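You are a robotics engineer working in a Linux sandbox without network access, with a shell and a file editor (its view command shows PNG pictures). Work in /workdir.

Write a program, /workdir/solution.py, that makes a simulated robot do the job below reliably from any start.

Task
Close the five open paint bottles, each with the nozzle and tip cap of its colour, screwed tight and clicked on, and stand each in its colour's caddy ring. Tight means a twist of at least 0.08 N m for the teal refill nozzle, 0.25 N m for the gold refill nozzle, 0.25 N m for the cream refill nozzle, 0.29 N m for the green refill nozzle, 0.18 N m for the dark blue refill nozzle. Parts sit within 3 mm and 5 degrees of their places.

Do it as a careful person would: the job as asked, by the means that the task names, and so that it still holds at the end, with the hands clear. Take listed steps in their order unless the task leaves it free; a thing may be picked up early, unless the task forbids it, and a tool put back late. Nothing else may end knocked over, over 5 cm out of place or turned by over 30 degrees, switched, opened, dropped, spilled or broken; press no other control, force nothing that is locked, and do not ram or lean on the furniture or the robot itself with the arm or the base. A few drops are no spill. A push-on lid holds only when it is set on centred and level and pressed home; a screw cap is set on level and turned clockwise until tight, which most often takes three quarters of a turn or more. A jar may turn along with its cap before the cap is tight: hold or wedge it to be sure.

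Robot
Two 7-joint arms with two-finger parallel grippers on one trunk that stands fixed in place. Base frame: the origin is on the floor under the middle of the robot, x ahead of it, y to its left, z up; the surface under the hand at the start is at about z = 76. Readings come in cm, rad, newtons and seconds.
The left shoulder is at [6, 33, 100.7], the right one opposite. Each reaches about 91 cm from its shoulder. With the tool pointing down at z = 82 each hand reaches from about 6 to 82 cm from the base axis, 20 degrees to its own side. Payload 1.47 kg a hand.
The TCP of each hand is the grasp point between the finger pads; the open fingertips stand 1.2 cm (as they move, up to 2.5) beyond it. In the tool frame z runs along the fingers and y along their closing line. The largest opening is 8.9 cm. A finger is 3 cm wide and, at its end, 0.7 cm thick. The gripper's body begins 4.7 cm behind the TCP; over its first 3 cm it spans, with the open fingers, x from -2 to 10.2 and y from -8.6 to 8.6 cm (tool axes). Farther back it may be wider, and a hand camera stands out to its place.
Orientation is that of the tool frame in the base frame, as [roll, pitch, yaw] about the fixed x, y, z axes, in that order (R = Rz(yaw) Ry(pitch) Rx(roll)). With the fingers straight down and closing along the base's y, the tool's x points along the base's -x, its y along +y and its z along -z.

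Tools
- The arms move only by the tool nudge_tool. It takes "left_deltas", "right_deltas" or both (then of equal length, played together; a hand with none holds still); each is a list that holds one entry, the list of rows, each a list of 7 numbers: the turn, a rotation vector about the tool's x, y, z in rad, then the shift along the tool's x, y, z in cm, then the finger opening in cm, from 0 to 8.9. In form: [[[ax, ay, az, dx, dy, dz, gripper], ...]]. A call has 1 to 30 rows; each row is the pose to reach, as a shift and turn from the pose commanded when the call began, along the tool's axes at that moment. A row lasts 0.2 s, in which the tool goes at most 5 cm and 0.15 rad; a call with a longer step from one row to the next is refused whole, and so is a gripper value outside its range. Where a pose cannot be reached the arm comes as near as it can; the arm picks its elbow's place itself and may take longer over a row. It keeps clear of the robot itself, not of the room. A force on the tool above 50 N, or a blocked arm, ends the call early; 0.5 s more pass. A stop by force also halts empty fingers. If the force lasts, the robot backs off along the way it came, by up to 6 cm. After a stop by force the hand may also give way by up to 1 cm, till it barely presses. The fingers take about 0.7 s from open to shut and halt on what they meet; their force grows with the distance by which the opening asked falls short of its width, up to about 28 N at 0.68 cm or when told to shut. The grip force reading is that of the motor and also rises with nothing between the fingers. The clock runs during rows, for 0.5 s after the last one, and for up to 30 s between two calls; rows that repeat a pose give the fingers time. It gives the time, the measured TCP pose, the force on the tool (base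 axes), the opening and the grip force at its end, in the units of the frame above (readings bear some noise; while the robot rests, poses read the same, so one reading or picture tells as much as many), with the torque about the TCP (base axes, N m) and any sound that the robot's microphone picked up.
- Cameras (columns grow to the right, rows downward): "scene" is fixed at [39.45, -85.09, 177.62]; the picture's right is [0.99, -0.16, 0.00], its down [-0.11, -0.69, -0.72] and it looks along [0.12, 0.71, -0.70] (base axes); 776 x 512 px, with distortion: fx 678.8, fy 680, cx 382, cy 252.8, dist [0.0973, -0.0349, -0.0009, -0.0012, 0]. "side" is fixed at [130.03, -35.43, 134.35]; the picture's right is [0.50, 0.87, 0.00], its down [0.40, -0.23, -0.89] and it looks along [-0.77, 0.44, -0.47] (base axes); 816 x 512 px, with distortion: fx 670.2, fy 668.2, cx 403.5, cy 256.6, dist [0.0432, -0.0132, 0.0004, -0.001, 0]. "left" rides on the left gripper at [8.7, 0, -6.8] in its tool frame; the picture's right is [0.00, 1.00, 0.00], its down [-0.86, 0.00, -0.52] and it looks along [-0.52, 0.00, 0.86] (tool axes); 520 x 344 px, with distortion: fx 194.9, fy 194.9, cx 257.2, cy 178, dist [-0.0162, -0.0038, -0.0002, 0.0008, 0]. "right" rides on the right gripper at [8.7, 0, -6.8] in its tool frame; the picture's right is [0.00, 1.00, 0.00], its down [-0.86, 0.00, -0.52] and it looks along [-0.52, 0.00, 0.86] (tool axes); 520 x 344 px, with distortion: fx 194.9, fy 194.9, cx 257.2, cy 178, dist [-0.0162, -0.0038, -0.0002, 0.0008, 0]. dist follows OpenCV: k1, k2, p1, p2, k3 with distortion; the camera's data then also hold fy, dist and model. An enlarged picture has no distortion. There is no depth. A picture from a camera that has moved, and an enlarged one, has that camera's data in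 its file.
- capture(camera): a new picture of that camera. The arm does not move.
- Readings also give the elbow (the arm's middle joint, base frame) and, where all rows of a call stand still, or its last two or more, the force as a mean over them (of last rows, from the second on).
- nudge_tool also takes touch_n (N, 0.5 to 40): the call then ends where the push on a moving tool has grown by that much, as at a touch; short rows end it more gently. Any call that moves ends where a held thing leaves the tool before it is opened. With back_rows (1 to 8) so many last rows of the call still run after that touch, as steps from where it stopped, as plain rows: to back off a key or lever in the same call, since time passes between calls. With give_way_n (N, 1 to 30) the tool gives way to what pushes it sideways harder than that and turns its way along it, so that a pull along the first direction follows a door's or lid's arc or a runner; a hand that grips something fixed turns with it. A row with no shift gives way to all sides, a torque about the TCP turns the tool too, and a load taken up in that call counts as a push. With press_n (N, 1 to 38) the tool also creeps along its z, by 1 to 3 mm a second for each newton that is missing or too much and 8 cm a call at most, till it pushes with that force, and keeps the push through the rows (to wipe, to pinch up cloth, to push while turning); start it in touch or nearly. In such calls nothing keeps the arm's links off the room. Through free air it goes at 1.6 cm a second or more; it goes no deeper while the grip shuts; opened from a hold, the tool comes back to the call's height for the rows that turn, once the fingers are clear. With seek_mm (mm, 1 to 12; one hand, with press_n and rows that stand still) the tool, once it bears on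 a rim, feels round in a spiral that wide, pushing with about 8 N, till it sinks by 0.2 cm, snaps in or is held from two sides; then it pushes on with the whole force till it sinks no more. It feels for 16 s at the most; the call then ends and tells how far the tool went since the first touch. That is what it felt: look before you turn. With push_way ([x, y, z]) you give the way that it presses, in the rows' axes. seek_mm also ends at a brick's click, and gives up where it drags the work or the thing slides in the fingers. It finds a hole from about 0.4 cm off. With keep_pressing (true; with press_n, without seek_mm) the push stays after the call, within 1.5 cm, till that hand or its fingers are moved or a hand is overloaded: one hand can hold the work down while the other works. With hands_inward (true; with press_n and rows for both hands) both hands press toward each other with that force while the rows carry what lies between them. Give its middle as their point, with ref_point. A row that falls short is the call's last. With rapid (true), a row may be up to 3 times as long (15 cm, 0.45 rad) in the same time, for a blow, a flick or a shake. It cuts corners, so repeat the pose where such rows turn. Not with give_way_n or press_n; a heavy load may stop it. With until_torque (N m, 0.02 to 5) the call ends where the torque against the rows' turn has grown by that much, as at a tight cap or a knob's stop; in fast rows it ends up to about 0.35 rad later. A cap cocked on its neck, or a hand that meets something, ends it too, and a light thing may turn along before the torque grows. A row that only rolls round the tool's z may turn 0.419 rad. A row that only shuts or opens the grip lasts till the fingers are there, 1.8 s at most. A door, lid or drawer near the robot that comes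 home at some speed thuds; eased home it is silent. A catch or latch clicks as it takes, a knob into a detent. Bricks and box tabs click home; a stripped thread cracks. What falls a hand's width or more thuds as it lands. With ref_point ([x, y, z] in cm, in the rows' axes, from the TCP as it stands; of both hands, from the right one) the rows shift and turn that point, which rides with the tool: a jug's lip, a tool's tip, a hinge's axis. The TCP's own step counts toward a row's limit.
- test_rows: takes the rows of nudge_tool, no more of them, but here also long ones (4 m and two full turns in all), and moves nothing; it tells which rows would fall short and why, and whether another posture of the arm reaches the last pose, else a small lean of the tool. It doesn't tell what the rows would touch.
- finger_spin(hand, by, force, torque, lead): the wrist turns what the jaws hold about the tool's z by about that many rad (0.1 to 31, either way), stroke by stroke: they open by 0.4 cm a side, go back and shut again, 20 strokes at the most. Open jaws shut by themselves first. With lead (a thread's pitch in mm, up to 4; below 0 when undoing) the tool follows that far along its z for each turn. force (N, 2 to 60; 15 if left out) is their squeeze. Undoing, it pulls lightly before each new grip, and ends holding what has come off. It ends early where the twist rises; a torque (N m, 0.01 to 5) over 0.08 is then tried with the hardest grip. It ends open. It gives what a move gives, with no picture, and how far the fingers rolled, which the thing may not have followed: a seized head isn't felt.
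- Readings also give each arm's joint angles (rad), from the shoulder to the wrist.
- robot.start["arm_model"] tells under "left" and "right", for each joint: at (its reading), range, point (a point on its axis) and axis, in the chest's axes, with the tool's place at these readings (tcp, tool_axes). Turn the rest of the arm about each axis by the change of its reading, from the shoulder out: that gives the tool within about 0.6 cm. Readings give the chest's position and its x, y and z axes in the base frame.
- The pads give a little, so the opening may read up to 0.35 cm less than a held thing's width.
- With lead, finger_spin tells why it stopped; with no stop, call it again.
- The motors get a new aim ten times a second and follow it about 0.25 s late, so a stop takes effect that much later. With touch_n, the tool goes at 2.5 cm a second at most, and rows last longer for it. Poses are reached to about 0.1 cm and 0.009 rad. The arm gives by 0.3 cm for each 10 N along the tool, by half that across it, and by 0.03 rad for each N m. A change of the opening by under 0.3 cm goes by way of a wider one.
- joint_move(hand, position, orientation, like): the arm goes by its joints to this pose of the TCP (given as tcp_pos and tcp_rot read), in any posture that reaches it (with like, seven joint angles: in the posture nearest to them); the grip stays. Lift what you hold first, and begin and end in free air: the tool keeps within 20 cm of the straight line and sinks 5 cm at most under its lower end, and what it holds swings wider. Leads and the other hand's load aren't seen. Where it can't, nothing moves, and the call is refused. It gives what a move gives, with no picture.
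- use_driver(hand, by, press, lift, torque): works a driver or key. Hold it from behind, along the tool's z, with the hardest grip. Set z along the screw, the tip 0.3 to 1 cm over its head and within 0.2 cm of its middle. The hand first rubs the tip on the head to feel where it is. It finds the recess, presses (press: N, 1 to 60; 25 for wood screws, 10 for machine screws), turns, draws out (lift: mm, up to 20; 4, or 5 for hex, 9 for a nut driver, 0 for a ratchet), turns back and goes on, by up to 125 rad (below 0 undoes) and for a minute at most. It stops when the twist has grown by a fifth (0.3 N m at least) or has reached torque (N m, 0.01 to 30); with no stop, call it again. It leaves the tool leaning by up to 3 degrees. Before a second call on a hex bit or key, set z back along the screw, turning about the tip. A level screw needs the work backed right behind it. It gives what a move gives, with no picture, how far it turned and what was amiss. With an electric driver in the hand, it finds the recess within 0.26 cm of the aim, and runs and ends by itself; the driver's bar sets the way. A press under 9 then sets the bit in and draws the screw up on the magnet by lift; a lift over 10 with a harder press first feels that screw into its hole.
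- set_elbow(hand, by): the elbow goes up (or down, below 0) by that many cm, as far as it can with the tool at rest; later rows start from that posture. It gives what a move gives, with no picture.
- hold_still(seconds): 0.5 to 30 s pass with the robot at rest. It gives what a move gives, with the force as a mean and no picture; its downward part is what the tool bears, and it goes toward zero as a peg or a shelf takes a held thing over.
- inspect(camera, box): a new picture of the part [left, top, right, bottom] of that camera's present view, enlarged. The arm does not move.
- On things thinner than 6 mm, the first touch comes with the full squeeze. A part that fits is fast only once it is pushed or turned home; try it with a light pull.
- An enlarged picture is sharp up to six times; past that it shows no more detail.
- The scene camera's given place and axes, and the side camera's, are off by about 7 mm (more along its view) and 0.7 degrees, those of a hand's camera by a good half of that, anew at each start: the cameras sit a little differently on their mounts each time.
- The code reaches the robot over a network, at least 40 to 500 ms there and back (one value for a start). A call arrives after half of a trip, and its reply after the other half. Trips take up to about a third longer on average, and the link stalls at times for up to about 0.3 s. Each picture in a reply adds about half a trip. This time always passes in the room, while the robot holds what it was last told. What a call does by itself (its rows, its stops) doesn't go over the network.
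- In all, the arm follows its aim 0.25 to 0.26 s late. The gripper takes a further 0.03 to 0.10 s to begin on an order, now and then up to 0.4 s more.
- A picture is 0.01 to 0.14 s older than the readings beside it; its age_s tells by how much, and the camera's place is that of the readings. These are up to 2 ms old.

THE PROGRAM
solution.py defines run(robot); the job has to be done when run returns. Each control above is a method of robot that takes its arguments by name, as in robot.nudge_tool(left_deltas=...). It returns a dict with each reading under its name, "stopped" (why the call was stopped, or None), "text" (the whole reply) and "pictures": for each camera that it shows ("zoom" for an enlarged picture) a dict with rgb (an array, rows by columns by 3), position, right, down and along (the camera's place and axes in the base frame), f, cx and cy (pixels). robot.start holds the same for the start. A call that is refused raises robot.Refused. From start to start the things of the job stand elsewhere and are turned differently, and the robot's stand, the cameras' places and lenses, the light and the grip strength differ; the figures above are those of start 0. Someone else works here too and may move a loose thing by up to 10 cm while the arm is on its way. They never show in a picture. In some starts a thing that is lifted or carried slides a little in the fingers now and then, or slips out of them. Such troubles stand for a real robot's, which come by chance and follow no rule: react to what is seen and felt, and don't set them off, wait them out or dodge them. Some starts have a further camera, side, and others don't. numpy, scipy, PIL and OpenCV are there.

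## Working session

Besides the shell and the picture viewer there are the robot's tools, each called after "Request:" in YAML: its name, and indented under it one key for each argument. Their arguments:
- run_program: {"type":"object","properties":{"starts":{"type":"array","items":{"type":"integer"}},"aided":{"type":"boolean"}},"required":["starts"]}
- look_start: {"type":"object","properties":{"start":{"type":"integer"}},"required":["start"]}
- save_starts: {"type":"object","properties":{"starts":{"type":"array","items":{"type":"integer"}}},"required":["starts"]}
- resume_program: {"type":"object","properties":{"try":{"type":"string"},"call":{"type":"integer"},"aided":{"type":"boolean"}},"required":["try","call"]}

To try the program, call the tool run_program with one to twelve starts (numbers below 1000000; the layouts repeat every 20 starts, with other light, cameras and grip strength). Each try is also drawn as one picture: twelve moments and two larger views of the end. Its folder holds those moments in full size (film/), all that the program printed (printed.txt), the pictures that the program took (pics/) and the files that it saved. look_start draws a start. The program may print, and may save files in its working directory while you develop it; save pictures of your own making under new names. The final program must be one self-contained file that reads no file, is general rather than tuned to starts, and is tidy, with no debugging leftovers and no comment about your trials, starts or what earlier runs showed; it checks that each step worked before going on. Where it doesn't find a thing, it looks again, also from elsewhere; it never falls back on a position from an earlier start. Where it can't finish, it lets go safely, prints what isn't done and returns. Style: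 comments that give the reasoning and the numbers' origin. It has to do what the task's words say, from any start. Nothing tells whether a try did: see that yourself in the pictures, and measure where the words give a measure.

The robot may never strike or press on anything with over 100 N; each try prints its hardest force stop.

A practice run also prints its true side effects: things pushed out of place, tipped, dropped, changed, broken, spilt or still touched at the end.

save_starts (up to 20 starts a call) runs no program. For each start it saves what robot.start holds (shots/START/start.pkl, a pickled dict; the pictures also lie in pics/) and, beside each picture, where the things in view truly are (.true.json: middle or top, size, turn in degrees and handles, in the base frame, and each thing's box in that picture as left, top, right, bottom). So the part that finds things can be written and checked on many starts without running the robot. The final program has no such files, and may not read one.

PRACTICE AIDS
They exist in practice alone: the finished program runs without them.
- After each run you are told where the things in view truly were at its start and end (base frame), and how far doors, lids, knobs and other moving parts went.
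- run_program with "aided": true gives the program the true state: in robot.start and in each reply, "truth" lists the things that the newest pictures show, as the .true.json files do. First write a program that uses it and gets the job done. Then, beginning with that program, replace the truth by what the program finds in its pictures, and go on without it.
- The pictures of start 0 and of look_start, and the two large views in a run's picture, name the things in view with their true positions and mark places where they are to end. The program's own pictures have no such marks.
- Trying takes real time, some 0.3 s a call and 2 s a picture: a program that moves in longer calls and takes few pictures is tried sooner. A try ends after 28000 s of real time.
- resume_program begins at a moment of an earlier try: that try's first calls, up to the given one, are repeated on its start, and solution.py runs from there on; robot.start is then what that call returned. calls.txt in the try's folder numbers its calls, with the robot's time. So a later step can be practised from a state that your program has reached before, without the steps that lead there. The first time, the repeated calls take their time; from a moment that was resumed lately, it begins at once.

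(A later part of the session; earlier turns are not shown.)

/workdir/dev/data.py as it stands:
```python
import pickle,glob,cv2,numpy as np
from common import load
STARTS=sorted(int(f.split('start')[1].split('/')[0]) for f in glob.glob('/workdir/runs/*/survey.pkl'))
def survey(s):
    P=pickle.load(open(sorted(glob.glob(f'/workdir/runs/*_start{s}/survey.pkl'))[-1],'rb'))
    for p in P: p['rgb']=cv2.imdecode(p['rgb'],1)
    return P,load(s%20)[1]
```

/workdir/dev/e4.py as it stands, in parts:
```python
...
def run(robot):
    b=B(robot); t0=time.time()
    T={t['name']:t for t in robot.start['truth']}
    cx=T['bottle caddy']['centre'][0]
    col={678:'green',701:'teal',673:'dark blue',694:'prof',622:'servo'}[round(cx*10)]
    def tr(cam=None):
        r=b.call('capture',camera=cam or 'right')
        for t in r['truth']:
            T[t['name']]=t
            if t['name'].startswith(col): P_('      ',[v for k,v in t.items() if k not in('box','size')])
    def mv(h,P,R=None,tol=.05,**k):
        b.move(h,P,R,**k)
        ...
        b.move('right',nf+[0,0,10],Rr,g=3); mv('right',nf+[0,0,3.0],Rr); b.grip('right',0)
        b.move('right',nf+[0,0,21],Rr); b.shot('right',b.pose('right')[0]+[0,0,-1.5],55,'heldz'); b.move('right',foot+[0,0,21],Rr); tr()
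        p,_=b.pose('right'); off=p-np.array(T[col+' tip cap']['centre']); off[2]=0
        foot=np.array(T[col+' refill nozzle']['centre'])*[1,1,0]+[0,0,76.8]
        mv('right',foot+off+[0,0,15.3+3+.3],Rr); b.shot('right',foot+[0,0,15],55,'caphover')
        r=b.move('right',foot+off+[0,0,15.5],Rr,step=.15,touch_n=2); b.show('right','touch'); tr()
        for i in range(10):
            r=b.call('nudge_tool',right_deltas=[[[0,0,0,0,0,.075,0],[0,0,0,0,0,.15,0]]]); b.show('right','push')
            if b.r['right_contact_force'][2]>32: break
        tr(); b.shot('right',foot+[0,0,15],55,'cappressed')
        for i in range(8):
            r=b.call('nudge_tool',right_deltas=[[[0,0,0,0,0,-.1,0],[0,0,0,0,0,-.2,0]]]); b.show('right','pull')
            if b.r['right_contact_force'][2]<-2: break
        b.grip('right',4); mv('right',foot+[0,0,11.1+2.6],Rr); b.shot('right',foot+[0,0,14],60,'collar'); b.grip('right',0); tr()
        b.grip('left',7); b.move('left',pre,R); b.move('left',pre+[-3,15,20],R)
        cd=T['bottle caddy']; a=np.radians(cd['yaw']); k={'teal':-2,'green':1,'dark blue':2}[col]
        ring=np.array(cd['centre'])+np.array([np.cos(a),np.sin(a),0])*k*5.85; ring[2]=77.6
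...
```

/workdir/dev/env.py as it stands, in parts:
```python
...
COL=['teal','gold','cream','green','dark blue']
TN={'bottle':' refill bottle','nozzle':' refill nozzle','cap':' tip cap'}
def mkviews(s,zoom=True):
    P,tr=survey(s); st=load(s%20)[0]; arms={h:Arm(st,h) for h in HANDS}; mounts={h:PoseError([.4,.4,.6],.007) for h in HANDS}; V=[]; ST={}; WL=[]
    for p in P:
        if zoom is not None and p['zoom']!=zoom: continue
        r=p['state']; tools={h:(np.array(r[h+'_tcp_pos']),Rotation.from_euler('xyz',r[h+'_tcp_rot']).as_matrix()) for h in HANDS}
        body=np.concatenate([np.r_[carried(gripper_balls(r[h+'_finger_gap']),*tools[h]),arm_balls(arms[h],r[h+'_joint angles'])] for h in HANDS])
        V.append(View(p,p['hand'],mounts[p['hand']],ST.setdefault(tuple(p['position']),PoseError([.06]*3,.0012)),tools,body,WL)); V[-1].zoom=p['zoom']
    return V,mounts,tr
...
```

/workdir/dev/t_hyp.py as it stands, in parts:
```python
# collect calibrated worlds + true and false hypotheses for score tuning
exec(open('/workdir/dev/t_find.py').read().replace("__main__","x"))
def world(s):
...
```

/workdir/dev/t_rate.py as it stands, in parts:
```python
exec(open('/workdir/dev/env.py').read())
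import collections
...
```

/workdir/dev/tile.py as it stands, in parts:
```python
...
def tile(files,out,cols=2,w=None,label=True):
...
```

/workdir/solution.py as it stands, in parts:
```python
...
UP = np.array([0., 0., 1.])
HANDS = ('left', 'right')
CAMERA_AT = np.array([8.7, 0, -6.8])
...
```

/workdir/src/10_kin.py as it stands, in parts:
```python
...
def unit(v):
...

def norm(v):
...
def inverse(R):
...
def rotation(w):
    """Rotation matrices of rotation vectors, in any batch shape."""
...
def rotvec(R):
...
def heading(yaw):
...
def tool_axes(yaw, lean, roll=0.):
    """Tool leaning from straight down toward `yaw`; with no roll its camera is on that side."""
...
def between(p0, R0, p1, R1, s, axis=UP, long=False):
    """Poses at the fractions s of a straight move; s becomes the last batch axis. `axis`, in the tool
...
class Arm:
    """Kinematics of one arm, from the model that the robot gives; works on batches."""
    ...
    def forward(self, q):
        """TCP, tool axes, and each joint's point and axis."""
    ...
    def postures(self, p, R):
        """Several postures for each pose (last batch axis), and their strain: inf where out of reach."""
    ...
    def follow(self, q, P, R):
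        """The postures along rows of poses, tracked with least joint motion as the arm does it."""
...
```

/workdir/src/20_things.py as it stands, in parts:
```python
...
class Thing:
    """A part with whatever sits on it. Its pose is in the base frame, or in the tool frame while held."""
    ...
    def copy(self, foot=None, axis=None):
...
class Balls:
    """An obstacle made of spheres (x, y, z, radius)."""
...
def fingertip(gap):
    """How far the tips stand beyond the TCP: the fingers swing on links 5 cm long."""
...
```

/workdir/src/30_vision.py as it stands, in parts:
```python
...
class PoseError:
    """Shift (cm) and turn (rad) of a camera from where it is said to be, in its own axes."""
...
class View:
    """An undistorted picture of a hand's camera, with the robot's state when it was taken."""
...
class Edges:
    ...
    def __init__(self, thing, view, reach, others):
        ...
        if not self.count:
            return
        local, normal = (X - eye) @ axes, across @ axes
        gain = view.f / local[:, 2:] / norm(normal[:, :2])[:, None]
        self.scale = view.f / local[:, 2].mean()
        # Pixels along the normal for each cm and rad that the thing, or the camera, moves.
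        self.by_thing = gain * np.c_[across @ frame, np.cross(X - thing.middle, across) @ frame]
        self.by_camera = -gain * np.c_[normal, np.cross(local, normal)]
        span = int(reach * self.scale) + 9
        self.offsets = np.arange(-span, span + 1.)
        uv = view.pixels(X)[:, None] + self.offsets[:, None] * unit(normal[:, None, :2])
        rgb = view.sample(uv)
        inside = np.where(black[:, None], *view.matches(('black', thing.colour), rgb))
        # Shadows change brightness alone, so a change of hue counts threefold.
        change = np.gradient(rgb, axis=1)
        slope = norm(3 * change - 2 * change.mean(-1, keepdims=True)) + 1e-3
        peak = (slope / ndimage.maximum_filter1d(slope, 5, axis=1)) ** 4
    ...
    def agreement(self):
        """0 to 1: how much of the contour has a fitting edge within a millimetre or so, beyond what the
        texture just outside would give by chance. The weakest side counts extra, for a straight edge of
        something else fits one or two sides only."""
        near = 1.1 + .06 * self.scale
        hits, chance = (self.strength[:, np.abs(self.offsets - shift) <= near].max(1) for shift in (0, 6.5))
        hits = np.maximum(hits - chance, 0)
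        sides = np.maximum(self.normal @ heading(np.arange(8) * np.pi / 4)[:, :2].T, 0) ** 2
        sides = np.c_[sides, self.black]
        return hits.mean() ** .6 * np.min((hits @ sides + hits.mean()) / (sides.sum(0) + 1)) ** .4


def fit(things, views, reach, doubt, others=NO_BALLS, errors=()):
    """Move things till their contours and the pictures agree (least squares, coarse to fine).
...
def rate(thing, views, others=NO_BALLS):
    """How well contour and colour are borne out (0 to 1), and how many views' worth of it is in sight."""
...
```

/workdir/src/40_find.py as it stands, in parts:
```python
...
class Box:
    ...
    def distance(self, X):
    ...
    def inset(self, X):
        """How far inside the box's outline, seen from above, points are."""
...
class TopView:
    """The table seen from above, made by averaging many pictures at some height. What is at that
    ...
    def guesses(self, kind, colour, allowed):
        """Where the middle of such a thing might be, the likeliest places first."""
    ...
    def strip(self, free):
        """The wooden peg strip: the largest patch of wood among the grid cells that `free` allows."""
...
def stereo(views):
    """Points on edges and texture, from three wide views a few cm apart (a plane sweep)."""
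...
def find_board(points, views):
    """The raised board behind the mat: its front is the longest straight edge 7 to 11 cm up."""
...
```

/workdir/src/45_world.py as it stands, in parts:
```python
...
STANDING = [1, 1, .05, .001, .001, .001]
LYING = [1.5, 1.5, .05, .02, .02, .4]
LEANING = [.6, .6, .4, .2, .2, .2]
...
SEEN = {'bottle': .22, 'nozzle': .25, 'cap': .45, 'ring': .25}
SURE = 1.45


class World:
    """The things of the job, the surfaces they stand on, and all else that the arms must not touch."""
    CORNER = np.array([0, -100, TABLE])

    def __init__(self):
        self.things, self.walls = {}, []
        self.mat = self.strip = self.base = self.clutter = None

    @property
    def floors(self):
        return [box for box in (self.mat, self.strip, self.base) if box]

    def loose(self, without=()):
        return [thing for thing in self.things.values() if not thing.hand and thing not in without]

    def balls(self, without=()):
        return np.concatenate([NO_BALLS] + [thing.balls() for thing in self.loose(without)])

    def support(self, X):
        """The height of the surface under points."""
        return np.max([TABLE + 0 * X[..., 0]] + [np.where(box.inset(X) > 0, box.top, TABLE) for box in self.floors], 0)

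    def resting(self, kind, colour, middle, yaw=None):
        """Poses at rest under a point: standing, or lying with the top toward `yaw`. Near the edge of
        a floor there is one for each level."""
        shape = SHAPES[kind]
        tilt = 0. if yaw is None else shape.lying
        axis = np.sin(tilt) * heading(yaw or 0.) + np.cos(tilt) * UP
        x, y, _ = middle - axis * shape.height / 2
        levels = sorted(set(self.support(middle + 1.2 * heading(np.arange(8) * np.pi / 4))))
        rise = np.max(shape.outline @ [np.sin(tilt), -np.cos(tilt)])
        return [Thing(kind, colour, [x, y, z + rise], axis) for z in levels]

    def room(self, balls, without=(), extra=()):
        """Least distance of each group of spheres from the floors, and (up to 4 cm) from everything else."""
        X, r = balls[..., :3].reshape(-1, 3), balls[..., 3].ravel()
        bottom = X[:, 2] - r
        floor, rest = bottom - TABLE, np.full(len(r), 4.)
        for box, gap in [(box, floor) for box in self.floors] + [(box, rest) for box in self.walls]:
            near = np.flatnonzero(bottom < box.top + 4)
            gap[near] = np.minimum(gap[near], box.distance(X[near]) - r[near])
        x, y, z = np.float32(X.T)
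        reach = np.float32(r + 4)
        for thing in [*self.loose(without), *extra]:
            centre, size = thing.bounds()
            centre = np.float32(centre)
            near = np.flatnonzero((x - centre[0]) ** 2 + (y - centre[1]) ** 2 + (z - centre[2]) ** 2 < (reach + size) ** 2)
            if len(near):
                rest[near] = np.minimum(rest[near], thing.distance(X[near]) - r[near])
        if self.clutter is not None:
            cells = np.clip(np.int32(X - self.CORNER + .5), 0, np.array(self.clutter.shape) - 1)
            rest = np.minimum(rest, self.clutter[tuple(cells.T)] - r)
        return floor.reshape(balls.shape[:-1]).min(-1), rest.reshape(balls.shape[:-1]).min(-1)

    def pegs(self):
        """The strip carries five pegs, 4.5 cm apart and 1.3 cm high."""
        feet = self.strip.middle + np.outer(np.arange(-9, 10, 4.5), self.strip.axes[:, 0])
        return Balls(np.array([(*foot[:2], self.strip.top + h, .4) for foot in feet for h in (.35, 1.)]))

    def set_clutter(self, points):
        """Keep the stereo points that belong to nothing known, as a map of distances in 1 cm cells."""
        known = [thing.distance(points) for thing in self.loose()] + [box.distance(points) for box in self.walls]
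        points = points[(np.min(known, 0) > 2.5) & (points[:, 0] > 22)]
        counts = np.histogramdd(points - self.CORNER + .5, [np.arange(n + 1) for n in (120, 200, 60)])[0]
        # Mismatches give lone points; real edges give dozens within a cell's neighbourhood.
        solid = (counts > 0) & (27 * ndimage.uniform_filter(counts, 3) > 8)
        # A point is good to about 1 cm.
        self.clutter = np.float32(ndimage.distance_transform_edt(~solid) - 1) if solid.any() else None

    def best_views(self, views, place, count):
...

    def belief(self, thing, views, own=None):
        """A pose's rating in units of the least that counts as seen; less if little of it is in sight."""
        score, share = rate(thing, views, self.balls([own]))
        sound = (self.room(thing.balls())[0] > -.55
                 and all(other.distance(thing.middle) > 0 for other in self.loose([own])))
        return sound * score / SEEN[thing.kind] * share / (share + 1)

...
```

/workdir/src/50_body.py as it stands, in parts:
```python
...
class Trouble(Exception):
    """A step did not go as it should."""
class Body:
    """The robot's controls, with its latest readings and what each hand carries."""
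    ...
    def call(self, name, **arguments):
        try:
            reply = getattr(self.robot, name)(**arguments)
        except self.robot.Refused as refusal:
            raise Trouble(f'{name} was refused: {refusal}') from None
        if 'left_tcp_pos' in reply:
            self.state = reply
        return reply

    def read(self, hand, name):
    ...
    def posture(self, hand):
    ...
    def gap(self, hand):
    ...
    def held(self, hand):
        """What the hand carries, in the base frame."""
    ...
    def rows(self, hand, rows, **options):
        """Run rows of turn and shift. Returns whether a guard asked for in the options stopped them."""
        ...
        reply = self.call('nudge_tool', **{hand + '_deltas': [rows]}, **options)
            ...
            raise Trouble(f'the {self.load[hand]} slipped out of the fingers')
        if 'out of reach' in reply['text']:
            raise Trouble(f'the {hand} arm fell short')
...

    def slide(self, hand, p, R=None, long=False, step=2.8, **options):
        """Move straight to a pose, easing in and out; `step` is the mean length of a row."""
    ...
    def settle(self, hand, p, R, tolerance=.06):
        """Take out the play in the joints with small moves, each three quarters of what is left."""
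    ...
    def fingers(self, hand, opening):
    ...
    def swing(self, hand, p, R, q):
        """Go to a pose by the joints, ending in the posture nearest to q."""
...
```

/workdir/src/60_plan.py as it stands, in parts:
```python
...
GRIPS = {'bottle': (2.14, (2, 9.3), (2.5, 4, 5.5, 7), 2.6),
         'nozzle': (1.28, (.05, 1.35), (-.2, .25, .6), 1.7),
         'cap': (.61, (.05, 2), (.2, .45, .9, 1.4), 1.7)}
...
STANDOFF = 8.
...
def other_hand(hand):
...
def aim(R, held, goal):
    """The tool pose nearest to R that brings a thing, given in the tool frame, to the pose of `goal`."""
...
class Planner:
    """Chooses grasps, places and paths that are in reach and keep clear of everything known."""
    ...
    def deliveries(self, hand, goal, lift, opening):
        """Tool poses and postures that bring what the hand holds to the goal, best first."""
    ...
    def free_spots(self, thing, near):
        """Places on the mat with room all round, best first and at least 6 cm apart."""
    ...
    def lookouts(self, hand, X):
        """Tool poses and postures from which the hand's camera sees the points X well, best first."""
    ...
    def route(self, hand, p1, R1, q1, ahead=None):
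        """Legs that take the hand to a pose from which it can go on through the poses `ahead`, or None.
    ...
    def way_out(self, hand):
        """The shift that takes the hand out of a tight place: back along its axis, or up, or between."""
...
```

```bash
cd /workdir && python - <<'E'
p='src/30_vision.py'; s=open(p).read()
s=s.replace("span = int(reach * self.scale) + 9","span = int(max(reach, .2) * self.scale) + 9").replace("for shift in (0, 6.5))","for shift in (0, 2 * near + 2.5))")
open(p,'w').write(s)
p='src/45_world.py'; s=open(p).read()
s=s.replace("""        self.things, self.walls = {}, []
        self.mat = self.strip = self.base = self.clutter = None
""","""        self.things = {(kind, colour): Thing(kind, colour, [0, 0, 0]) for kind in SEEN for colour in COLOURS}
        self.lost, self.ghosts = set(self.things.values()), []
        self.mat = self.strip = self.base = self.board = self.pegs = self.clutter = None
""")
s=s.replace("""    def loose(self, without=()):
        return [thing for thing in self.things.values() if not thing.hand and thing not in without]
""","""    @property
    def walls(self):
        return [self.board] if self.board else []

    def loose(self, without=()):
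        \"\"\"The things whose place is known and that no hand carries.\"\"\"
        return [thing for thing in self.things.values()
                if not thing.hand and thing not in self.lost and thing not in without]

    def put(self, thing, pose):
        thing.foot, thing.axis, thing.hand = pose.foot, pose.axis, None
        self.lost.discard(thing)

    def seat(self, thing):
        \"\"\"What a thing is to go on or in, and its pose there; None while that is not ready for it.\"\"\"
        onto = self.things['ring' if thing.kind == 'bottle' else 'bottle', thing.colour]
        ready = onto in self.loose() and (thing.kind != 'cap' or 'nozzle' in onto.parts)
        return (onto, thing.copy(onto.at(SEATS[thing.kind][0]), onto.axis)) if ready else None

    def seated(self, thing):
        onto, goal = self.seat(thing) or (None, None)
        return bool(onto and thing in self.loose() and norm(thing.foot - goal.foot) < .5 and norm(thing.axis - goal.axis) < .15)
""")
s=s.replace("SURE = 1.45\n","""SURE, LIKELY = 1.3, .5
# How high a thing's foot is over that of what it goes on or in, and how far it slides to get there.
SEATS = {'nozzle': (11.5, .7), 'cap': (13.7, 1.6), 'bottle': (0, 3.15)}
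""")
s=s.replace("def resting(self, kind, colour, middle, yaw=None):","def resting(self, thing, middle, yaw=None):").replace("        shape = SHAPES[kind]\n        tilt","        shape = thing.shape\n        tilt")
s=s.replace("return [Thing(kind, colour, [x, y, z + rise], axis) for z in levels]","return [thing.copy([x, y, z + rise], axis) for z in levels]")
s=s.replace("for thing in [*self.loose(without), *extra]:","for thing in [*self.loose(without), *extra] + [self.pegs] * bool(self.pegs):")
a=s.index("    def pegs(self):"); b=s.index("    def set_clutter(")
s=s[:a]+'''    def set_floors(self, top):
        """Find the mat, and the strip on it with its five pegs, 4.5 cm apart and 1.3 cm high."""
        self.mat = top.mat()
        self.strip = self.mat and top.strip(lambda X: (self.mat.inset(X) > 0) & (self.base.inset(X) < -1))
        if self.strip:
            feet = self.strip.middle + np.outer(np.arange(-9, 10, 4.5), self.strip.axes[:, 0])
            self.pegs = Balls(np.array([(*foot[:2], self.strip.top + h, .35) for foot in feet for h in (.35, 1.)]))

    def set_base(self):
        """The caddy's base plate, 31 by 7.6 cm, lies under the row of rings."""
        feet = np.array([self.things['ring', colour].foot for colour in COLOURS])
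        x, y, _ = feet[-1] - feet[0]
        self.base = Box(feet.mean(0), np.arctan2(y, x), 31, 7.6, TABLE - 1, TABLE + MAT + CADDY_BASE)

'''+s[b:]
a=s.index("    def belief(")
s=s[:a]+'''    def belief(self, pose, views, thing):
        """A pose's rating in units of the least that counts as seen; less if little of it is in sight,
        or if the thing was sought there in vain before, and nothing if it is inside something else."""
        score, share = rate(pose, views, self.balls([thing]))
        sound = (self.room(pose.balls())[0] > -.55 and all(
            other.distance(pose.middle) > 0 or other.kind != 'ring' and pose.middle[2] > TABLE + 11
            for other in self.loose([thing])))
        failures = sum(ghost is thing and norm(place - pose.middle) < 1.5 for ghost, place in self.ghosts)
        return sound * .7 ** failures * score / SEEN[pose.kind] * share / (share + 1)

    def refine(self, thing, guess, views):
        """The belief in the best pose near a guess, and that pose. One at rest is preferred to a free one."""
        others, free, reach = self.balls([thing]), guess.copy(), .3 + .3 * thing.shape.radius
        views = self.best_views(views, guess.middle, 10)
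        for _ in range(2):
            fit([free], views, reach, LEANING, others)
        rated = [(.85 * self.belief(free, views, thing), free)]
        yaw, doubt = (None, STANDING) if free.tilt < 45 else (np.arctan2(free.axis[1], free.axis[0]), LYING)
        for pose in self.resting(thing, free.middle, yaw):
            fit([pose], views, reach, doubt, others)
            rated.append((self.belief(pose, views, thing), pose))
        return max(rated, key=lambda pair: pair[0])

    def search(self, thing, top, thorough):
        """The best pose of a lost thing, and the belief in it: on its seat, or where the top view suggests."""
        def allowed(places):
            taken = [other.distance(places) - (2.5 if other.kind == 'bottle' else .7) for other in self.loose()]
            return np.min(taken + [6 - box.inset(places) for box in self.walls], 0) > 0

        others, seat = self.balls(), self.seat(thing)
        found = [self.refine(thing, seat[1], top.views) if seat else (0, None)]
        yaws = [None, *np.radians(np.arange(0, 360, 30))] if thorough else [None]
        for place in top.guesses(thing.kind, thing.colour, allowed)[:10 if thorough else 4]:
            if found[-1][0] > SURE:
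                break
            views = self.best_views(top.views, place + UP * thing.shape.height / 4, 4)
            poses = [pose for yaw in yaws for pose in self.resting(thing, place, yaw)]
            for pose in poses:
                fit([pose], views, .45 + .4 * pose.shape.radius, LYING if pose.tilt > 45 else STANDING, others)
            poses.sort(key=lambda pose: -rate(pose, views, others)[0])
            found.append(max((self.refine(thing, pose, top.views) for pose in poses[:1 + 2 * thorough]),
                             key=lambda pair: pair[0]))
        return max(found, key=lambda pair: pair[0])
'''
open(p,'w').write(s)
open('src/55_eyes.py','w').write('''# ---------------------------------------------------------------- looking

# Where a hand stops to survey the table: x, y toward its own side, z (cm); yaw, lean and roll (degrees);
# whether it also takes a stereo triple. All lie well above the tallest things, and between them the two
# hands see each spot of the table from several sides.
STATIONS = [(27, 34, 111, 0, 15, 0, False), (34, 9, 111, -5, 40, 0, True), (50, 8, 111, 0, -4, -15, False),
            (62, 9, 111, 0, 12, 35, False), (62, 36, 111, 0, 10, -25, True), (50, 38, 112, -80, 35, 0, False),
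            (50, 14, 111, 75, 35, 0, False), (42, 12, 111, 65, 55, 0, True)]


class Eyes:
    """The two hand cameras. The fixed ones are too far off and too loosely placed for this job."""

    def __init__(self, body, world):
        self.body, self.world, self.stances = body, world, {}
        self.mounts = {hand: PoseError([.4, .4, .6], .007) for hand in HANDS}
        self.lenses = {hand: body.state['pictures'][hand] for hand in HANDS}
        self.axes = {hand: body.pose(hand)[1].T @ np.array([lens[k] for k in ('right', 'down', 'along')]).T
                     for hand, lens in self.lenses.items()}

    def look(self, hand, box=(0, 0, 1, 1)):
        """A view of a part of the camera's picture, given in fractions of its size."""
        size = np.tile(self.lenses[hand]['rgb'].shape[1::-1], 2)
        box = np.round(np.clip(box, 0, 1) * size).astype(int).tolist()
        picture = self.body.call('inspect', camera=hand, box=box)['pictures']['zoom']
        # The reported pose errs by up to 1 mm, alike for all pictures taken in one stance.
        stance = self.stances.setdefault(tuple(picture['position']), PoseError([.06] * 3, .0012))
        return View(picture, hand, self.mounts[hand], stance, {h: self.body.pose(h) for h in HANDS},
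                    np.concatenate([balls for h in HANDS for balls in self.body.balls(h)]),
                    self.world.walls + self.world.floors)

    def zoom(self, hand, balls):
        """A view that just takes in the spheres, but with no more than about 45 pixels to the cm."""
        (p, R), lens = self.body.pose(hand), self.lenses[hand]
        X = ((balls[:, :3] - p) @ R - CAMERA_AT) @ self.axes[hand]
        depth, size = np.maximum(X[:, 2:], 3), np.array(lens['rgb'].shape[1::-1])
        uv, margin = [lens['cx'], lens['cy']] + lens['f'] * X[:, :2] / depth, lens['f'] * (balls[:, 3:] + 1.3) / depth
        low, high = np.clip([(uv - margin).min(0) / size, (uv + margin).max(0) / size], 0, 1)
        half = np.clip(max(*(high - low), lens['f'] / depth.mean() / 45), 1 / 6, 1) / 2
        middle = np.clip((low + high) / 2, half, 1 - half)
        return self.look(hand, np.r_[middle - half, middle + half])

    def tour(self, hand, shift):
        """Views from all stations, moved by `shift`, and the stereo triples among them."""
        arm, views, triples = self.body.arms[hand], [], []
        for x, y, z, yaw, lean, roll, triple in STATIONS:
            p, R = np.array([x, arm.side * y, z]) + shift, tool_axes(*np.radians([arm.side * yaw, lean, arm.side * roll]))
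            q, strain = arm.postures(p, R)
            self.body.swing(hand, p, R, q[strain.argmin()])
            # The lower part of the picture shows only the fingers.
            views += [self.look(hand, (left, 0, left + .54, .54)) for left in (.04, .42)]
            if triple:
                triples.append([self.look(hand)])
                for step in 3.5 * heading(np.radians(arm.side * yaw) + np.array([0, arm.side * np.pi / 2])):
                    self.body.slide(hand, p + step, R)
                    triples[-1].append(self.look(hand))
        return views, triples

    def calibrate(self, views, reach, stances=False):
        """Fit the standing things, and with them how the cameras sit on their mounts."""
        standing = [thing for thing in self.world.loose() if thing.tilt < 1]
        errors = [*self.mounts.values()] + [view.stance for view in views if stances]
        fit(standing, views, reach, [2, 2, .1, .001, .001, .001], errors=errors)

    def locate(self, views, triples):
        """Bring the world up to date: confirm what is known, and search for the rest."""
        world = self.world

        def search(kind, thorough, enough):
            for thing in [thing for thing in world.things.values() if thing in world.lost and thing.kind == kind]:
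                belief, pose = world.search(thing, top, thorough)
                if belief > enough:
                    world.put(thing, pose)

        def confirm():
            for thing in world.loose():
                belief, pose = world.refine(thing, thing, views)
                if thing.kind != 'ring':
                    world.put(thing, pose)
                if belief < LIKELY:
                    world.lost.add(thing)

        def screen():
            for view in views:
                view.walls = world.walls + world.floors
            return TopView(views)

        confirm()
        rings = [world.things['ring', colour] for colour in COLOURS]
        if world.lost.intersection(rings):
            for ring, pose in zip(rings, TopView(views).rings()):
                world.put(ring, pose)
        self.calibrate(views, 1.2)
        world.set_base()
        world.set_floors(TopView(views))
        if not world.mat:
            raise Trouble('the mat was not found')
        top = screen()
        search('bottle', False, SURE)
        self.calibrate(views, .8)
        points = np.concatenate([stereo(triple) for triple in triples])
        world.board = find_board(points, views) or world.board
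        # Sure finds first: they rule out their places for the doubtful ones.
        top = screen()
        search('nozzle', False, SURE)
        search('cap', False, SURE)
        self.calibrate(views, .4, True)
        for kind in ('bottle', 'nozzle', 'cap'):
            search(kind, True, LIKELY)
        confirm()
        world.set_base()
        world.set_clutter(points)

    def measure(self, things, views, doubts, reach=.7):
        """Fit things to close views; whichever is in sight but not borne out is lost."""
        world, before = self.world, [thing.middle for thing in things]
        others = world.balls(things)
        fit(things, views, reach, doubts, others, [view.stance for view in views])
        for thing, place in zip(things, before):
            rest = [views[0].place(other)[0].balls() for other in things if other is not thing]
            score, share = rate(thing, views, np.concatenate([others, *rest]))
            if share > .3 and score < .45 * SEEN[thing.kind]:
                if not thing.hand:
                    world.lost.add(thing)
                    world.ghosts.append((thing, place))
                raise Trouble(f'the {thing} is not where it should be')
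''')
open('src/70_job.py','w').write('''# ---------------------------------------------------------------- the job

# The least twist in N m that counts as tight.
TIGHT = {'teal': .08, 'gold': .25, 'cream': .25, 'green': .29, 'dark blue': .18}
# A tight nozzle's foot stands this high over the bottle's.
SCREWED = 11.1
# Both arms work well here: one comes in from the side, the other from above.
WORK_SPOT, SPARE_SPOT = np.array([52, 10]), np.array([52, -15])
# Between the pads a thing can slide and turn in their plane, but hardly out of it.
IN_HAND = [.4, .05, .4, .02, .2, .02]


class NoWay(Trouble):
    """No grasp or path was found; nothing has been disturbed."""


def doubt_of(thing):
    """How far a thing may be from where it was last seen; one camera alone needs its height given."""
    if thing.tilt < 1:
        return [.5, .5, .05, .003, .003, .003]
    return [.5, .5, .1, .03, .03, .15] if thing.tilt > 80 else [.3, .3, .1, .04, .04, .04]


class Job:
    def __init__(self, robot):
        self.body, self.world = Body(robot), World()
        self.eyes, self.planner = Eyes(self.body, self.world), Planner(self.body, self.world)
        self.surveys = 0

    def travel(self, hand, p, R, q, ahead=None):
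        legs = self.planner.route(hand, p, R, q, ahead)
        for p, R, long, q in legs or []:
            if q is None:
                self.body.slide(hand, p, R, long)
            else:
                self.body.swing(hand, p, R, q)
        return legs is not None

    def park(self, hand):
        """Take an empty hand up beside its shoulder, out of the other's way."""
        arm = self.body.arms[hand]
        p, R = np.array([24., 44 * arm.side, TABLE + 36]), tool_axes(.3 * arm.side, 0.)
        q, strain = arm.postures(p, R)
        q = q[strain.argmin()]
        if norm(self.body.pose(hand)[0] - p) > 2 and not (self.surveys and self.travel(hand, p, R, q)):
            now = self.body.pose(hand)[0]
            if now[2] < TABLE + 30:
                self.body.slide(hand, np.r_[now[:2] + .15 * (arm.shoulder - now)[:2], TABLE + 30], touch_n=8)
        if norm(self.body.posture(hand) - q) > .3:
            self.body.swing(hand, p, R, q)

    def survey(self):
        """Look over the whole table; each time from slightly different places."""
        views, triples = [], []
        for hand in HANDS:
            self.park(hand)
        for hand in HANDS:
            more = self.eyes.tour(hand, 2.5 * heading(2.4 * self.surveys) * (self.surveys > 0))
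            views, triples = views + more[0], triples + more[1]
            self.park(hand)
        self.eyes.locate(views, triples)
        self.surveys += 1

    def watch(self, hand, X):
        """Bring the hand's camera to where it sees the points X; returns whether that could be done."""
        return any(self.travel(hand, *lookout) for lookout in self.planner.lookouts(hand, X)[:8])

    def clasp(self, grasps, thing, riders=()):
        """Close a hand on a thing with the first of the grasps that it can get to, and return that."""
        body = self.body
        for grasp in grasps[:12]:
            hand, (p, R) = grasp.hand, aim(grasp.R, grasp.held, thing)
            if abs(body.opening[hand] - grasp.opening) > .01:
                body.fingers(hand, grasp.opening)
            hover = p - STANDOFF * R[:, 2]
            if self.travel(hand, hover, R, grasp.q, between(hover, R, p, R, [.3, .6, 1])):
                break
        else:
            raise NoWay(f'there is no way to the {thing}')
        things = [thing, *riders]
        self.eyes.measure(things, [self.eyes.zoom(hand, thing.balls())], [doubt_of(t) for t in things])
        p, R = aim(R, grasp.held, thing)
        body.slide(hand, p - (STANDOFF - 1) * R[:, 2], R)
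        self.close_in(hand, p, R, grasp.width, thing)
        return grasp

    def close_in(self, hand, p, R, width, thing):
        """Feel the way to a grasp, and shut the fingers on a part of that width."""
        body = self.body
        # The last few mm are made up in small steps, as a long move ends up to 3 mm off.
        if body.slide(hand, p - .3 * R[:, 2], R, step=.6, touch_n=4):
            if norm(body.pose(hand)[0] - p) > .6:
                raise Trouble(f'the fingers met something on their way to the {thing}')
        else:
            body.settle(hand, p, R, .1)
        body.fingers(hand, 0)
        # The pads give by up to 0.35 cm.
        if not -.45 < body.gap(hand) - width < .25:
            self.world.ghosts.append((thing, thing.middle))
            raise Trouble(f'the fingers did not close on the {thing}')

    def take(self, grasps, thing):
        """Pick a thing up and see how it lies in the fingers."""
        body = self.body
        grasp = self.clasp(grasps, thing)
        hand = grasp.hand
        p, R = body.pose(hand)
        thing.foot, thing.axis = (thing.foot - p) @ R * [1, 0, 1], unit(thing.axis @ R * [1, 0, 1])
        thing.hand, body.load[hand] = hand, thing
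        body.slide(hand, p + 1.2 * UP, step=.4)
        self.back_out(hand)
        self.eyes.measure([thing], [self.eyes.zoom(hand, body.held(hand).balls())], IN_HAND)
        return grasp

    def back_out(self, hand):
        if self.body.slide(hand, self.body.pose(hand)[0] + self.planner.way_out(hand), step=.8, touch_n=8):
            raise Trouble(f'the {hand} hand caught on something')

    def let_go(self, hand, opening):
        """Open the fingers, note where the load stands, and back away."""
        load = self.body.load[hand]
        if load:
            self.world.put(load, self.body.held(hand))
            self.body.load[hand] = None
        self.body.fingers(hand, opening)

    def carry(self, hand, goal, height, opening):
        """Bring the load to `height` over its goal."""
        for p, R, q in self.planner.deliveries(hand, goal, height, opening)[:10]:
            if self.travel(hand, p + height * UP, R, q, between(p + height * UP, R, p, R, [.5, 1])):
                return
        raise NoWay(f'there is no way to carry the {goal} on')

    def lower(self, hand, depth, force, step=.12):
        """Go straight down till the push has grown by `force`; the default step gives 6 mm a second."""
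        down = -self.body.pose(hand)[1][2]
        depths = np.linspace(0, depth, min(int(depth / step) + 2, 31))[1:]
        return self.body.rows(hand, np.outer(depths, np.r_[0, 0, 0, down]), touch_n=force)

    def set_down(self, hand, goal, opening):
        """Stand or lay the load on the mat."""
        body, thing = self.body, self.body.load[hand]
        self.carry(hand, goal, 2.5, opening)
        self.eyes.measure([thing], [self.eyes.zoom(hand, body.held(hand).balls())], IN_HAND)
        p, R = aim(body.pose(hand)[1], thing, goal)
        if body.slide(hand, p + .8 * UP, R, step=.4, touch_n=4) or not self.lower(hand, 2, 2.5):
            raise Trouble(f'the {thing} did not come down on the mat')
        self.let_go(hand, opening)
        self.world.put(thing, goal.copy(np.r_[thing.foot[:2], goal.foot[2]]))
        self.back_out(hand)
        self.eyes.measure([thing], [self.eyes.zoom(hand, thing.balls())], doubt_of(thing))

    def shift(self, thing, near):
        """Move a thing to a free spot on the mat: upright if one grasp allows that, else as it lies."""
        spots = self.planner.free_spots(thing, near)
        yaw = np.arctan2(thing.axis[1], thing.axis[0])
        for spot, yaw in [(spot, None) for spot in spots[:3]] + [(spot, yaw) for spot in spots[:3] if thing.tilt > 45]:
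            goal = self.world.resting(thing, spot, yaw)[-1]
            if thing.kind == 'bottle' and 'nozzle' not in thing.parts and not self.planner.vises(goal, [thing]):
                continue
            grasps = self.planner.grasps(thing, goal, 2.5)
            if grasps:
                grasp = self.take(grasps, thing)
                self.set_down(grasp.hand, goal, grasp.opening)
                return self.park(grasp.hand)
        raise NoWay(f'the {thing} cannot be moved')

    def line_up(self, hand, cameras):
        """Bring the load to 3 mm over its seat, as both cameras see it; returns the pose it is to end in."""
        body, thing = self.body, self.body.load[hand]
        for attempt in range(4):
            onto, goal = self.world.seat(thing)
            balls = np.r_[body.held(hand).balls(), onto.balls()]
            near = balls[norm(balls[:, :3] - goal.at(SEATS[thing.kind][1])) < (13 if thing.kind == 'bottle' else 7)]
            self.eyes.measure([thing, onto], [self.eyes.zoom(camera, near) for camera in cameras],
                              [IN_HAND, [.3, .3, .1, .004, .004, .004]], .4 if attempt else .8)
            goal = self.world.seat(thing)[1]
            now, axes = body.pose(hand)
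            p, R = aim(axes, thing, goal)
            p = p + (SEATS[thing.kind][1] + .3) * UP
            off = body.held(hand).foot - goal.foot
            if attempt and norm(off[:2]) < .06 and norm(R - axes).max() < .03:
                break
            if norm(p - now) > .5:
                body.slide(hand, p + .2 * UP, R, step=.5)
            body.settle(hand, p, R)
        return goal

    def fit_on(self, thing):
        """Set a nozzle on its bottle, press a cap on its nozzle, or stand a bottle in its ring."""
        body, world = self.body, self.world
        (onto, goal), depth = world.seat(thing), SEATS[thing.kind][1]
        grasps = self.planner.grasps(thing, goal, depth + 2)
        if not grasps:
            self.shift(thing, WORK_SPOT if thing.kind == 'bottle' else SPARE_SPOT)
            grasps = self.planner.grasps(thing, goal, depth + 2)
        grasp = self.take(grasps, thing)
        hand, other = grasp.hand, other_hand(grasp.hand)
        self.carry(hand, goal, depth + 2, grasp.opening)
        marks = np.r_[goal.at([depth - 1, depth]), body.held(hand).at([0., .7])]
        cameras = [hand] + [other] * self.watch(other, marks)
        for _ in range(3):
            goal = self.line_up(hand, cameras)
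            if depth < 2 or not self.lower(hand, depth - .6, 3, .25):
                self.lower(hand, min(depth, 1.6) + 1, 3)
            height = body.held(hand).foot[2] - goal.foot[2]
            if height < .35:
                break
            # It has landed on the rim.
            body.slide(hand, body.pose(hand)[0] + (depth + .8 - height) * UP, step=.4)
        else:
            raise Trouble(f'the {thing} will not go on')
        if thing.kind == 'cap':
            self.press(hand)
        self.let_go(hand, grasp.opening)
        world.put(thing, goal)
        self.back_out(hand)
        self.eyes.measure([thing, onto], [self.eyes.zoom(camera, thing.balls()) for camera in cameras],
                          [[.3, .3, .3, .1, .1, .1], [.3, .3, .1, .004, .004, .004]])
        for camera in cameras:
            self.park(camera)
        if not world.seated(thing):
            raise Trouble(f'the {thing} does not sit right')

    def press(self, hand):
        """Push a cap till it snaps on, which takes about 10 N, then take the load off the arm."""
        body = self.body
        for _ in range(4):
            self.lower(hand, 1.2, 9, .08)
            snapped = 'snap' in body.state['text'] or 'click' in body.state['text']
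            if snapped or body.read(hand, 'contact_force')[2] > 25:
                break
        for _ in range(8):
            if body.read(hand, 'contact_force')[2] < 4:
                break
            body.slide(hand, body.pose(hand)[0] + .15 * UP)
        if not snapped:
            raise Trouble('the cap did not click on')

    def wind_back(self, hand):
        """Roll the wrist anticlockwise to 0.6 rad short of its end."""
        self.body.roll(hand, self.body.arms[hand].side * self.body.posture(hand)[6] - 2.45, .35)

    def tighten(self, hand, least, zero):
        """Turn on in small steps; returns whether the twist got safely over `least`. Single readings
        scatter by up to 0.1 N m, and the pads slip at 0.4 to 0.55 N m, before the thread takes harm."""
        twists = []
        for _ in range(16):
            self.body.roll(hand, .05, .03)
            twists.append(abs(self.body.read(hand, 'torque')[2] - zero))
            if min(([0] + twists)[-2:]) > 1.15 * least + .08:
                return True
        return np.mean(twists[-8:]) > 1.1 * least

    def screw(self, bottle, nozzle):
        """One hand holds the bottle; the other turns the nozzle tight from above, stroke by stroke."""
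        body, eyes = self.body, self.eyes
        vise = self.clasp(self.planner.vises(bottle, [bottle, nozzle]), bottle, [nozzle])
        hand, (R, q), width = other_hand(vise.hand), vise.turner, 2 * GRIPS['nozzle'][0]
        # The fingertips end 3 mm over the collar's lower edge.
        grip, hover = fingertip(width) + .3, 6 * UP
        body.fingers(hand, width + 1.7)
        p = nozzle.foot + grip * UP
        if not self.travel(hand, p + hover, R, q, between(p + hover, R, p, R, [.5, 1])):
            raise Trouble(f'there is no way to the {nozzle}')

        def look_round(turn):
            views = [eyes.zoom(hand, nozzle.balls())]
            turn()
            views.append(eyes.zoom(hand, nozzle.balls()))
            eyes.measure([nozzle, bottle], views, [[.3, .3, .3, .1, .1, .1], [.3, .3, .05, .01, .01, .01]])

        look_round(lambda: self.wind_back(hand))
        if not self.world.seated(nozzle):
            raise Trouble(f'the {nozzle} does not sit level')
        R = body.pose(hand)[1]
        R, zero = swing(R[:, 2], -bottle.axis) @ R, body.read(hand, 'torque')[2]
        self.close_in(hand, nozzle.at(.7) + (grip - .7) * bottle.axis, R, width, nozzle)
        # From set on to tight takes about 9 rad; a stroke gives 5.
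        for _ in range(6):
            stroke = min(2.3 + body.arms[hand].side * body.posture(hand)[6], 4.8)
            tight = body.roll(hand, stroke, .25, press_n=4, until_torque=.06) and self.tighten(hand, TIGHT[nozzle.colour], zero)
            body.fingers(hand, width + 1.1)
            if tight:
                break
            self.wind_back(hand)
            body.fingers(hand, 0)
        else:
            raise Trouble(f'the {nozzle} does not get tight')
        body.slide(hand, body.pose(hand)[0] + hover)
        nozzle.foot = bottle.at(SCREWED)
        look_round(lambda: body.roll(hand, np.sign(body.arms[hand].side * body.posture(hand)[6]) * 2.2, .35))
        if norm(nozzle.foot - bottle.at(SCREWED)) > .3:
            raise Trouble(f'the {nozzle} is not screwed home')
        self.join(bottle, nozzle, SCREWED)
        self.park(hand)
        self.let_go(vise.hand, vise.opening)
        self.back_out(vise.hand)
        self.park(vise.hand)

    def join(self, bottle, part, height):
        bottle.parts[part.kind] = height
        del self.world.things[part.kind, part.colour]

    def do(self, colour):
        """Close one bottle and stand it in its ring, going on from wherever it has got to."""
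        world = self.world
        bottle, nozzle, cap, ring = (world.things.get((kind, colour)) for kind in ('bottle', 'nozzle', 'cap', 'ring'))
        for thing in world.lost.intersection([bottle, nozzle, cap, ring]):
            raise Trouble(f'the {thing} has not been found')
        if nozzle:
            if not world.seated(nozzle):
                vises = self.planner.vises(bottle, [bottle]) if bottle.tilt < 1 else []
                if not vises or vises[0].cost > 4:
                    self.shift(bottle, WORK_SPOT)
                self.fit_on(nozzle)
            self.screw(bottle, nozzle)
        if cap:
            if bottle.tilt > 3:
                self.shift(bottle, WORK_SPOT)
            self.fit_on(cap)
            self.join(bottle, cap, SEATS['cap'][0])
        self.fit_on(bottle)

    def done(self, colour):
        bottle = self.world.things['bottle', colour]
        return len(bottle.parts) == 3 and self.world.seated(bottle)

    def recover(self):
        """Put down what is carried, let go of what is held, and take both hands clear."""
        body, world = self.body, self.world
        for hand in sorted(HANDS, key=lambda hand: (bool(body.load[hand]), -body.pose(hand)[0][2])):
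            load = body.load[hand]
            if load and body.gap(hand) < .4:
                world.lost.add(load)
                load.hand = body.load[hand] = load = None
            try:
                if load:
                    self.rescue(hand)
                elif not body.opening[hand]:
                    body.fingers(hand, min(body.gap(hand) + 1.7, WIDE_OPEN))
                if self.surveys and body.pose(hand)[0][2] < TABLE + 30:
                    self.back_out(hand)
                self.park(hand)
            except Trouble as trouble:
                print(f'While clearing up, {trouble}.')

    def rescue(self, hand):
        """Put the load down at a free spot, or failing that on whatever is under it."""
        body, load = self.body, self.body.load[hand]
        opening, axis = min(body.gap(hand) + 1.8, WIDE_OPEN), body.held(hand).axis
        self.back_out(hand)
        for spot in self.planner.free_spots(load, body.pose(hand)[0][:2])[:3]:
            for yaw in (None, np.arctan2(axis[1], axis[0]), 0., np.pi):
                try:
                    return self.set_down(hand, self.world.resting(load, spot, yaw)[-1], opening)
                except NoWay:
                    continue
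        while body.pose(hand)[0][2] > TABLE + 2 and not self.lower(hand, 6, 3, .3):
            pass
        self.let_go(hand, opening)

    def work(self):
        """Do the colours one by one. After trouble, look again and go on; five setbacks end a colour."""
        setbacks, stale = dict.fromkeys(COLOURS, 0), True
        while True:
            colours = [colour for colour in COLOURS if not self.done(colour) and setbacks[colour] < 5]
            if not colours:
                return
            colour = colours[0]
            try:
                if stale:
                    self.survey()
                colour = min(colours, key=lambda colour: 40 * setbacks[colour] + self.effort(colour))
                if not self.done(colour):
                    self.do(colour)
                stale = False
            except Trouble as trouble:
                print(f'{colour}: {trouble}.')
                setbacks[colour] += 1
                stale = not isinstance(trouble, NoWay) or setbacks[colour] > 1
                self.recover()

    def effort(self, colour):
        """Bottles near the work spot go first, which clears the way for those behind them."""
        bottle = self.world.things['bottle', colour]
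        return norm(bottle.foot[:2] - WORK_SPOT) - 50 * (len(bottle.parts) > 1)


def run(robot):
    job = Job(robot)
    try:
        job.work()
    finally:
        job.recover()
        left = [colour for colour in COLOURS if not job.done(colour)]
        print('Not done: ' + ', '.join(left) + '.' if left else 'All five bottles are closed and in their rings.')
''')
E
cat > dev/mock.py <<'E'
# kinematic mock of the robot: checks planning and job logic with true positions
exec(open('/workdir/dev/env.py').read())
import os,traceback
class Refused(Exception): pass
class Mock:
    Refused=Refused
    def __init__(s,layout):
        s.start,s.tr=load(layout); s.arms={h:Arm(s.start,h) for h in HANDS}
        s.q={h:np.array(s.start[h+'_joint angles']) for h in HANDS}; s.gap=dict.fromkeys(HANDS,8.9); s.t=0; s.n=0; s.turned=0; s.tight=False; s.minroom=9
    def reply(s,stopped=None,text=''):
        r=dict(stopped=stopped,text=text,t=s.t); s.n+=1
        for h in HANDS:
            p,R=s.arms[h].forward(s.q[h])[:2]
            r.update({h+'_tcp_pos':p,h+'_tcp_rot':Rotation.from_matrix(R).as_euler('xyz'),h+'_joint angles':s.q[h],h+'_finger_gap':s.gap[h],h+'_contact_force':[0,0,0],h+'_torque':[0,0,.5*s.tight]})
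        return r
    def joint_move(s,hand,position,orientation,like):
        q,ok=s.arms[hand].follow(np.array(like),np.array([position]),Rotation.from_euler('xyz',orientation).as_matrix()[None])
        if not ok: raise Refused('unreachable')
        s.q[hand]=q[0]; s.t+=3; s.swings=getattr(s,'swings',0)+bool(s.job.body.load[hand]); return s.reply()
    def nudge_tool(s,left_deltas=None,right_deltas=None,touch_n=None,press_n=None,until_torque=None):
        h='left' if left_deltas else 'right'; rows=np.array((left_deltas or right_deltas)[0]); arm=s.arms[h]; job=s.job
        assert len(rows)<=30 and 0<=rows[0,6]<=8.9
        d=np.diff(np.r_[np.zeros((1,7)),rows],axis=0); Rs=np.r_[np.eye(3)[None],rotation(rows[:,:3])]; a=norm(rotvec(inverse(Rs[:-1])@Rs[1:]))
        assert norm(d[:,3:6]).max()<=5 and a.max()<=(.419 if not rows[:,[0,1,3,4,5]].any() else .15),(norm(d[:,3:6]).max(),a.max())
        p,R=arm.forward(s.q[h])[:2]; s.t+=.5+.2*len(rows)
        if rows[0,6]>0: s.gap[h]=rows[0,6]; s.tight=False
        elif not rows[:,:6].any():
            tip=p+R[:,2]*1.5; t=min(job.world.loose(),key=lambda t:t.distance(tip)); s.gap[h]={'bottle':4.25 if (tip-t.foot)@t.axis<10.8 else 2.45,'nozzle':2.45,'cap':1.22}[t.kind]
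        for row in rows:
            q,ok=arm.follow(s.q[h],(p+R@row[3:6])[None],(R@rotation(row[:3]))[None])
            if not ok: return s.reply(None,'out of reach')
            s.q[h]=q[0]; L=job.body.load[h]
            if touch_n and L and (R@row[3:6])[2]<0:
                pp,RR=arm.forward(s.q[h])[:2]; hd=L.copy(pp+RR@L.foot,RR@L.axis); seat=job.world.seat(L)
                z=seat[1].foot[2] if seat and norm((seat[1].foot-hd.foot)[:2])<1 else job.world.resting(L,hd.middle,None if hd.tilt<45 else 0.)[-1].foot[2]
                if hd.foot[2]<z+.05: return s.reply('touch','snap')
            if until_torque and s.turned+row[2]>9: s.turned=0; s.tight=True; return s.reply('torque')
        if until_torque: s.turned+=rows[-1,2]
        return s.reply()
def setup(layout):
    m=Mock(layout); job=m.job=Job(m); W=job.world; tr=m.tr
    src=[s for s in STARTS if s%20==layout]
    d=pickle.load(open(f'/workdir/dev/worlds/{src[0] if src else 126}.pkl','rb'))
    c=tr['bottle caddy']; yaw=np.radians(c['yaw']); off=np.zeros(3); 
    for k,col in enumerate(COL): W.put(W.things['ring',col],Thing('ring',col,np.r_[c['centre'][:2],78]+(k-2)*6*heading(yaw)))
    W.set_base(); rng=np.random.default_rng(layout)
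    for kind in TN:
        for col in COL:
            T=tr[col+TN[kind]]; a=np.radians(T['tilt']); y=1.5 if kind=='bottle' and T['tilt']>45 else 0. if T['tilt']<45 else rng.uniform(0,6.28)
            ax=d['axes'][kind,col] if src else np.sin(a)*heading(y)+np.cos(a)*UP
            if not T['tilt']: ax=UP
            W.put(W.things[kind,col],Thing(kind,col,np.array(T['centre'])-ax*SHAPES[kind].height/2,ax))
    if src:
        W.mat,W.strip,W.board=[Box(*b) for b in d['boxes']]; W.set_clutter(d['points'])
        feet = W.strip.middle + np.outer(np.arange(-9, 10, 4.5), W.strip.axes[:, 0]); W.pegs = Balls(np.array([(*foot[:2], W.strip.top + h, .35) for foot in feet for h in (.35, 1.)]))
    return m,job
def mockrun(layout):
    m,job=setup(layout); job.surveys=1; t0=time.time()
    for h in HANDS: job.surveys=0; job.park(h); job.surveys=1
    job.survey=lambda:[job.park(h) for h in HANDS]; job.eyes.zoom=lambda*a:None; job.eyes.measure=lambda*a:None
    oc=job.clasp
    def clasp(gs,thing,*a):
        g=oc(gs,thing,*a); print('  %s:%s c%.1f lean%.0f dip%.0f h%.1f #%d @%s'%(str(thing)[:2]+thing.kind[0].upper()+'v'*hasattr(g,'turner'),g.hand[0],g.cost,np.degrees(np.arctan2(g.held.axis[0],-g.held.axis[2])),np.degrees(np.arccos(-g.R[2,2].clip(-1,1))),-g.held.foot@g.held.axis,gs.index(g),np.round(thing.foot[:2])),end='\n' if len(thing.parts)==3 else ''); return g
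    job.clasp=clasp; ow=job.watch
    def watch(*a):
        r=ow(*a)
        if not r: print(' NOWATCH',end='')
        return r
    job.watch=watch
    job.work(); print('layout',layout,'done',[job.done(c) for c in COL],'calls',m.n,'sim t %.0f'%m.t,'loaded swings',m.swings,'cpu %.0f'%(time.time()-t0),flush=True)
if __name__=='__main__':
    for l in map(int,sys.argv[1:]): mockrun(l)
E
mkdir -p dev/worlds; cat > /tmp/w.py <<'E'
exec(open('/workdir/dev/env.py').read())
for s in STARTS:
    W,V,F=pickle.load(open(f'/tmp/hyp{s}.pkl','rb')); pts=pickle.load(open(f'/tmp/world{s}.pkl','rb'))[3]
    bx=lambda b:(b.middle,np.arctan2(b.axes[1,0],b.axes[0,0]),2*b.half[0],2*b.half[1],b.top-2*b.half[2],b.top)
    d=W.__dict__
    pickle.dump(dict(axes={k:t.axis for k,t in W.things.items()},boxes=[bx(d['mat']),bx(d['strip']),bx(d['walls'][0])],points=pts),open(f'dev/worlds/{s}.pkl','wb'))
E
python /tmp/w.py; export OMP_NUM_THREADS=1 OPENBLAS_NUM_THREADS=1; timeout 550 python dev/mock.py 17
```

```text
  grB:r c0.5 lean15 dip15 h8.2 #0 @[47. 11.]  grN:r c2.0 lean-15 dip15 h3.1 #0 @[ 56. -20.]green: there is no way to the green bottle.
  teB:l c0.7 lean0 dip0 h7.9 #0 @[54. 18.]  teN:l c2.4 lean0 dip0 h2.7 #0 @[46. -4.]teal: there is no way to the teal bottle.
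  daN:r c1.6 lean0 dip0 h2.7 #0 @[ 56. -34.]dark blue: there is no way to the dark blue bottle.
cream: the cream bottle cannot be moved.
gold: the gold bottle cannot be moved.
dark blue: there is no way to the dark blue bottle.
green: there is no way to the green bottle.
cream: the cream bottle cannot be moved.
teal: there is no way to the teal bottle.
gold: the gold bottle cannot be moved.
dark blue: there is no way to the dark blue bottle.
green: there is no way to the green bottle.
cream: the cream bottle cannot be moved.
teal: there is no way to the teal bottle.
gold: the gold bottle cannot be moved.
dark blue: there is no way to the dark blue bottle.
green: there is no way to the green bottle.
cream: the cream bottle cannot be moved.
teal: there is no way to the teal bottle.
gold: the gold bottle cannot be moved.
dark blue: there is no way to the dark blue bottle.
green: there is no way to the green bottle.
cream: the cream bottle cannot be moved.
teal: there is no way to the teal bottle.
gold: the gold bottle cannot be moved.
layout 17 done [False, False, False, False, False] calls 105 sim t 211 loaded swings 0 cpu 70/workdir/src/60_plan.py:152: RuntimeWarning: invalid value encountered in multiply
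  end, q1 = self.reach(hand, *poses[1], access[1] + start.min(1, keepdims=True).clip(0) * 0, [thing], extra)
```

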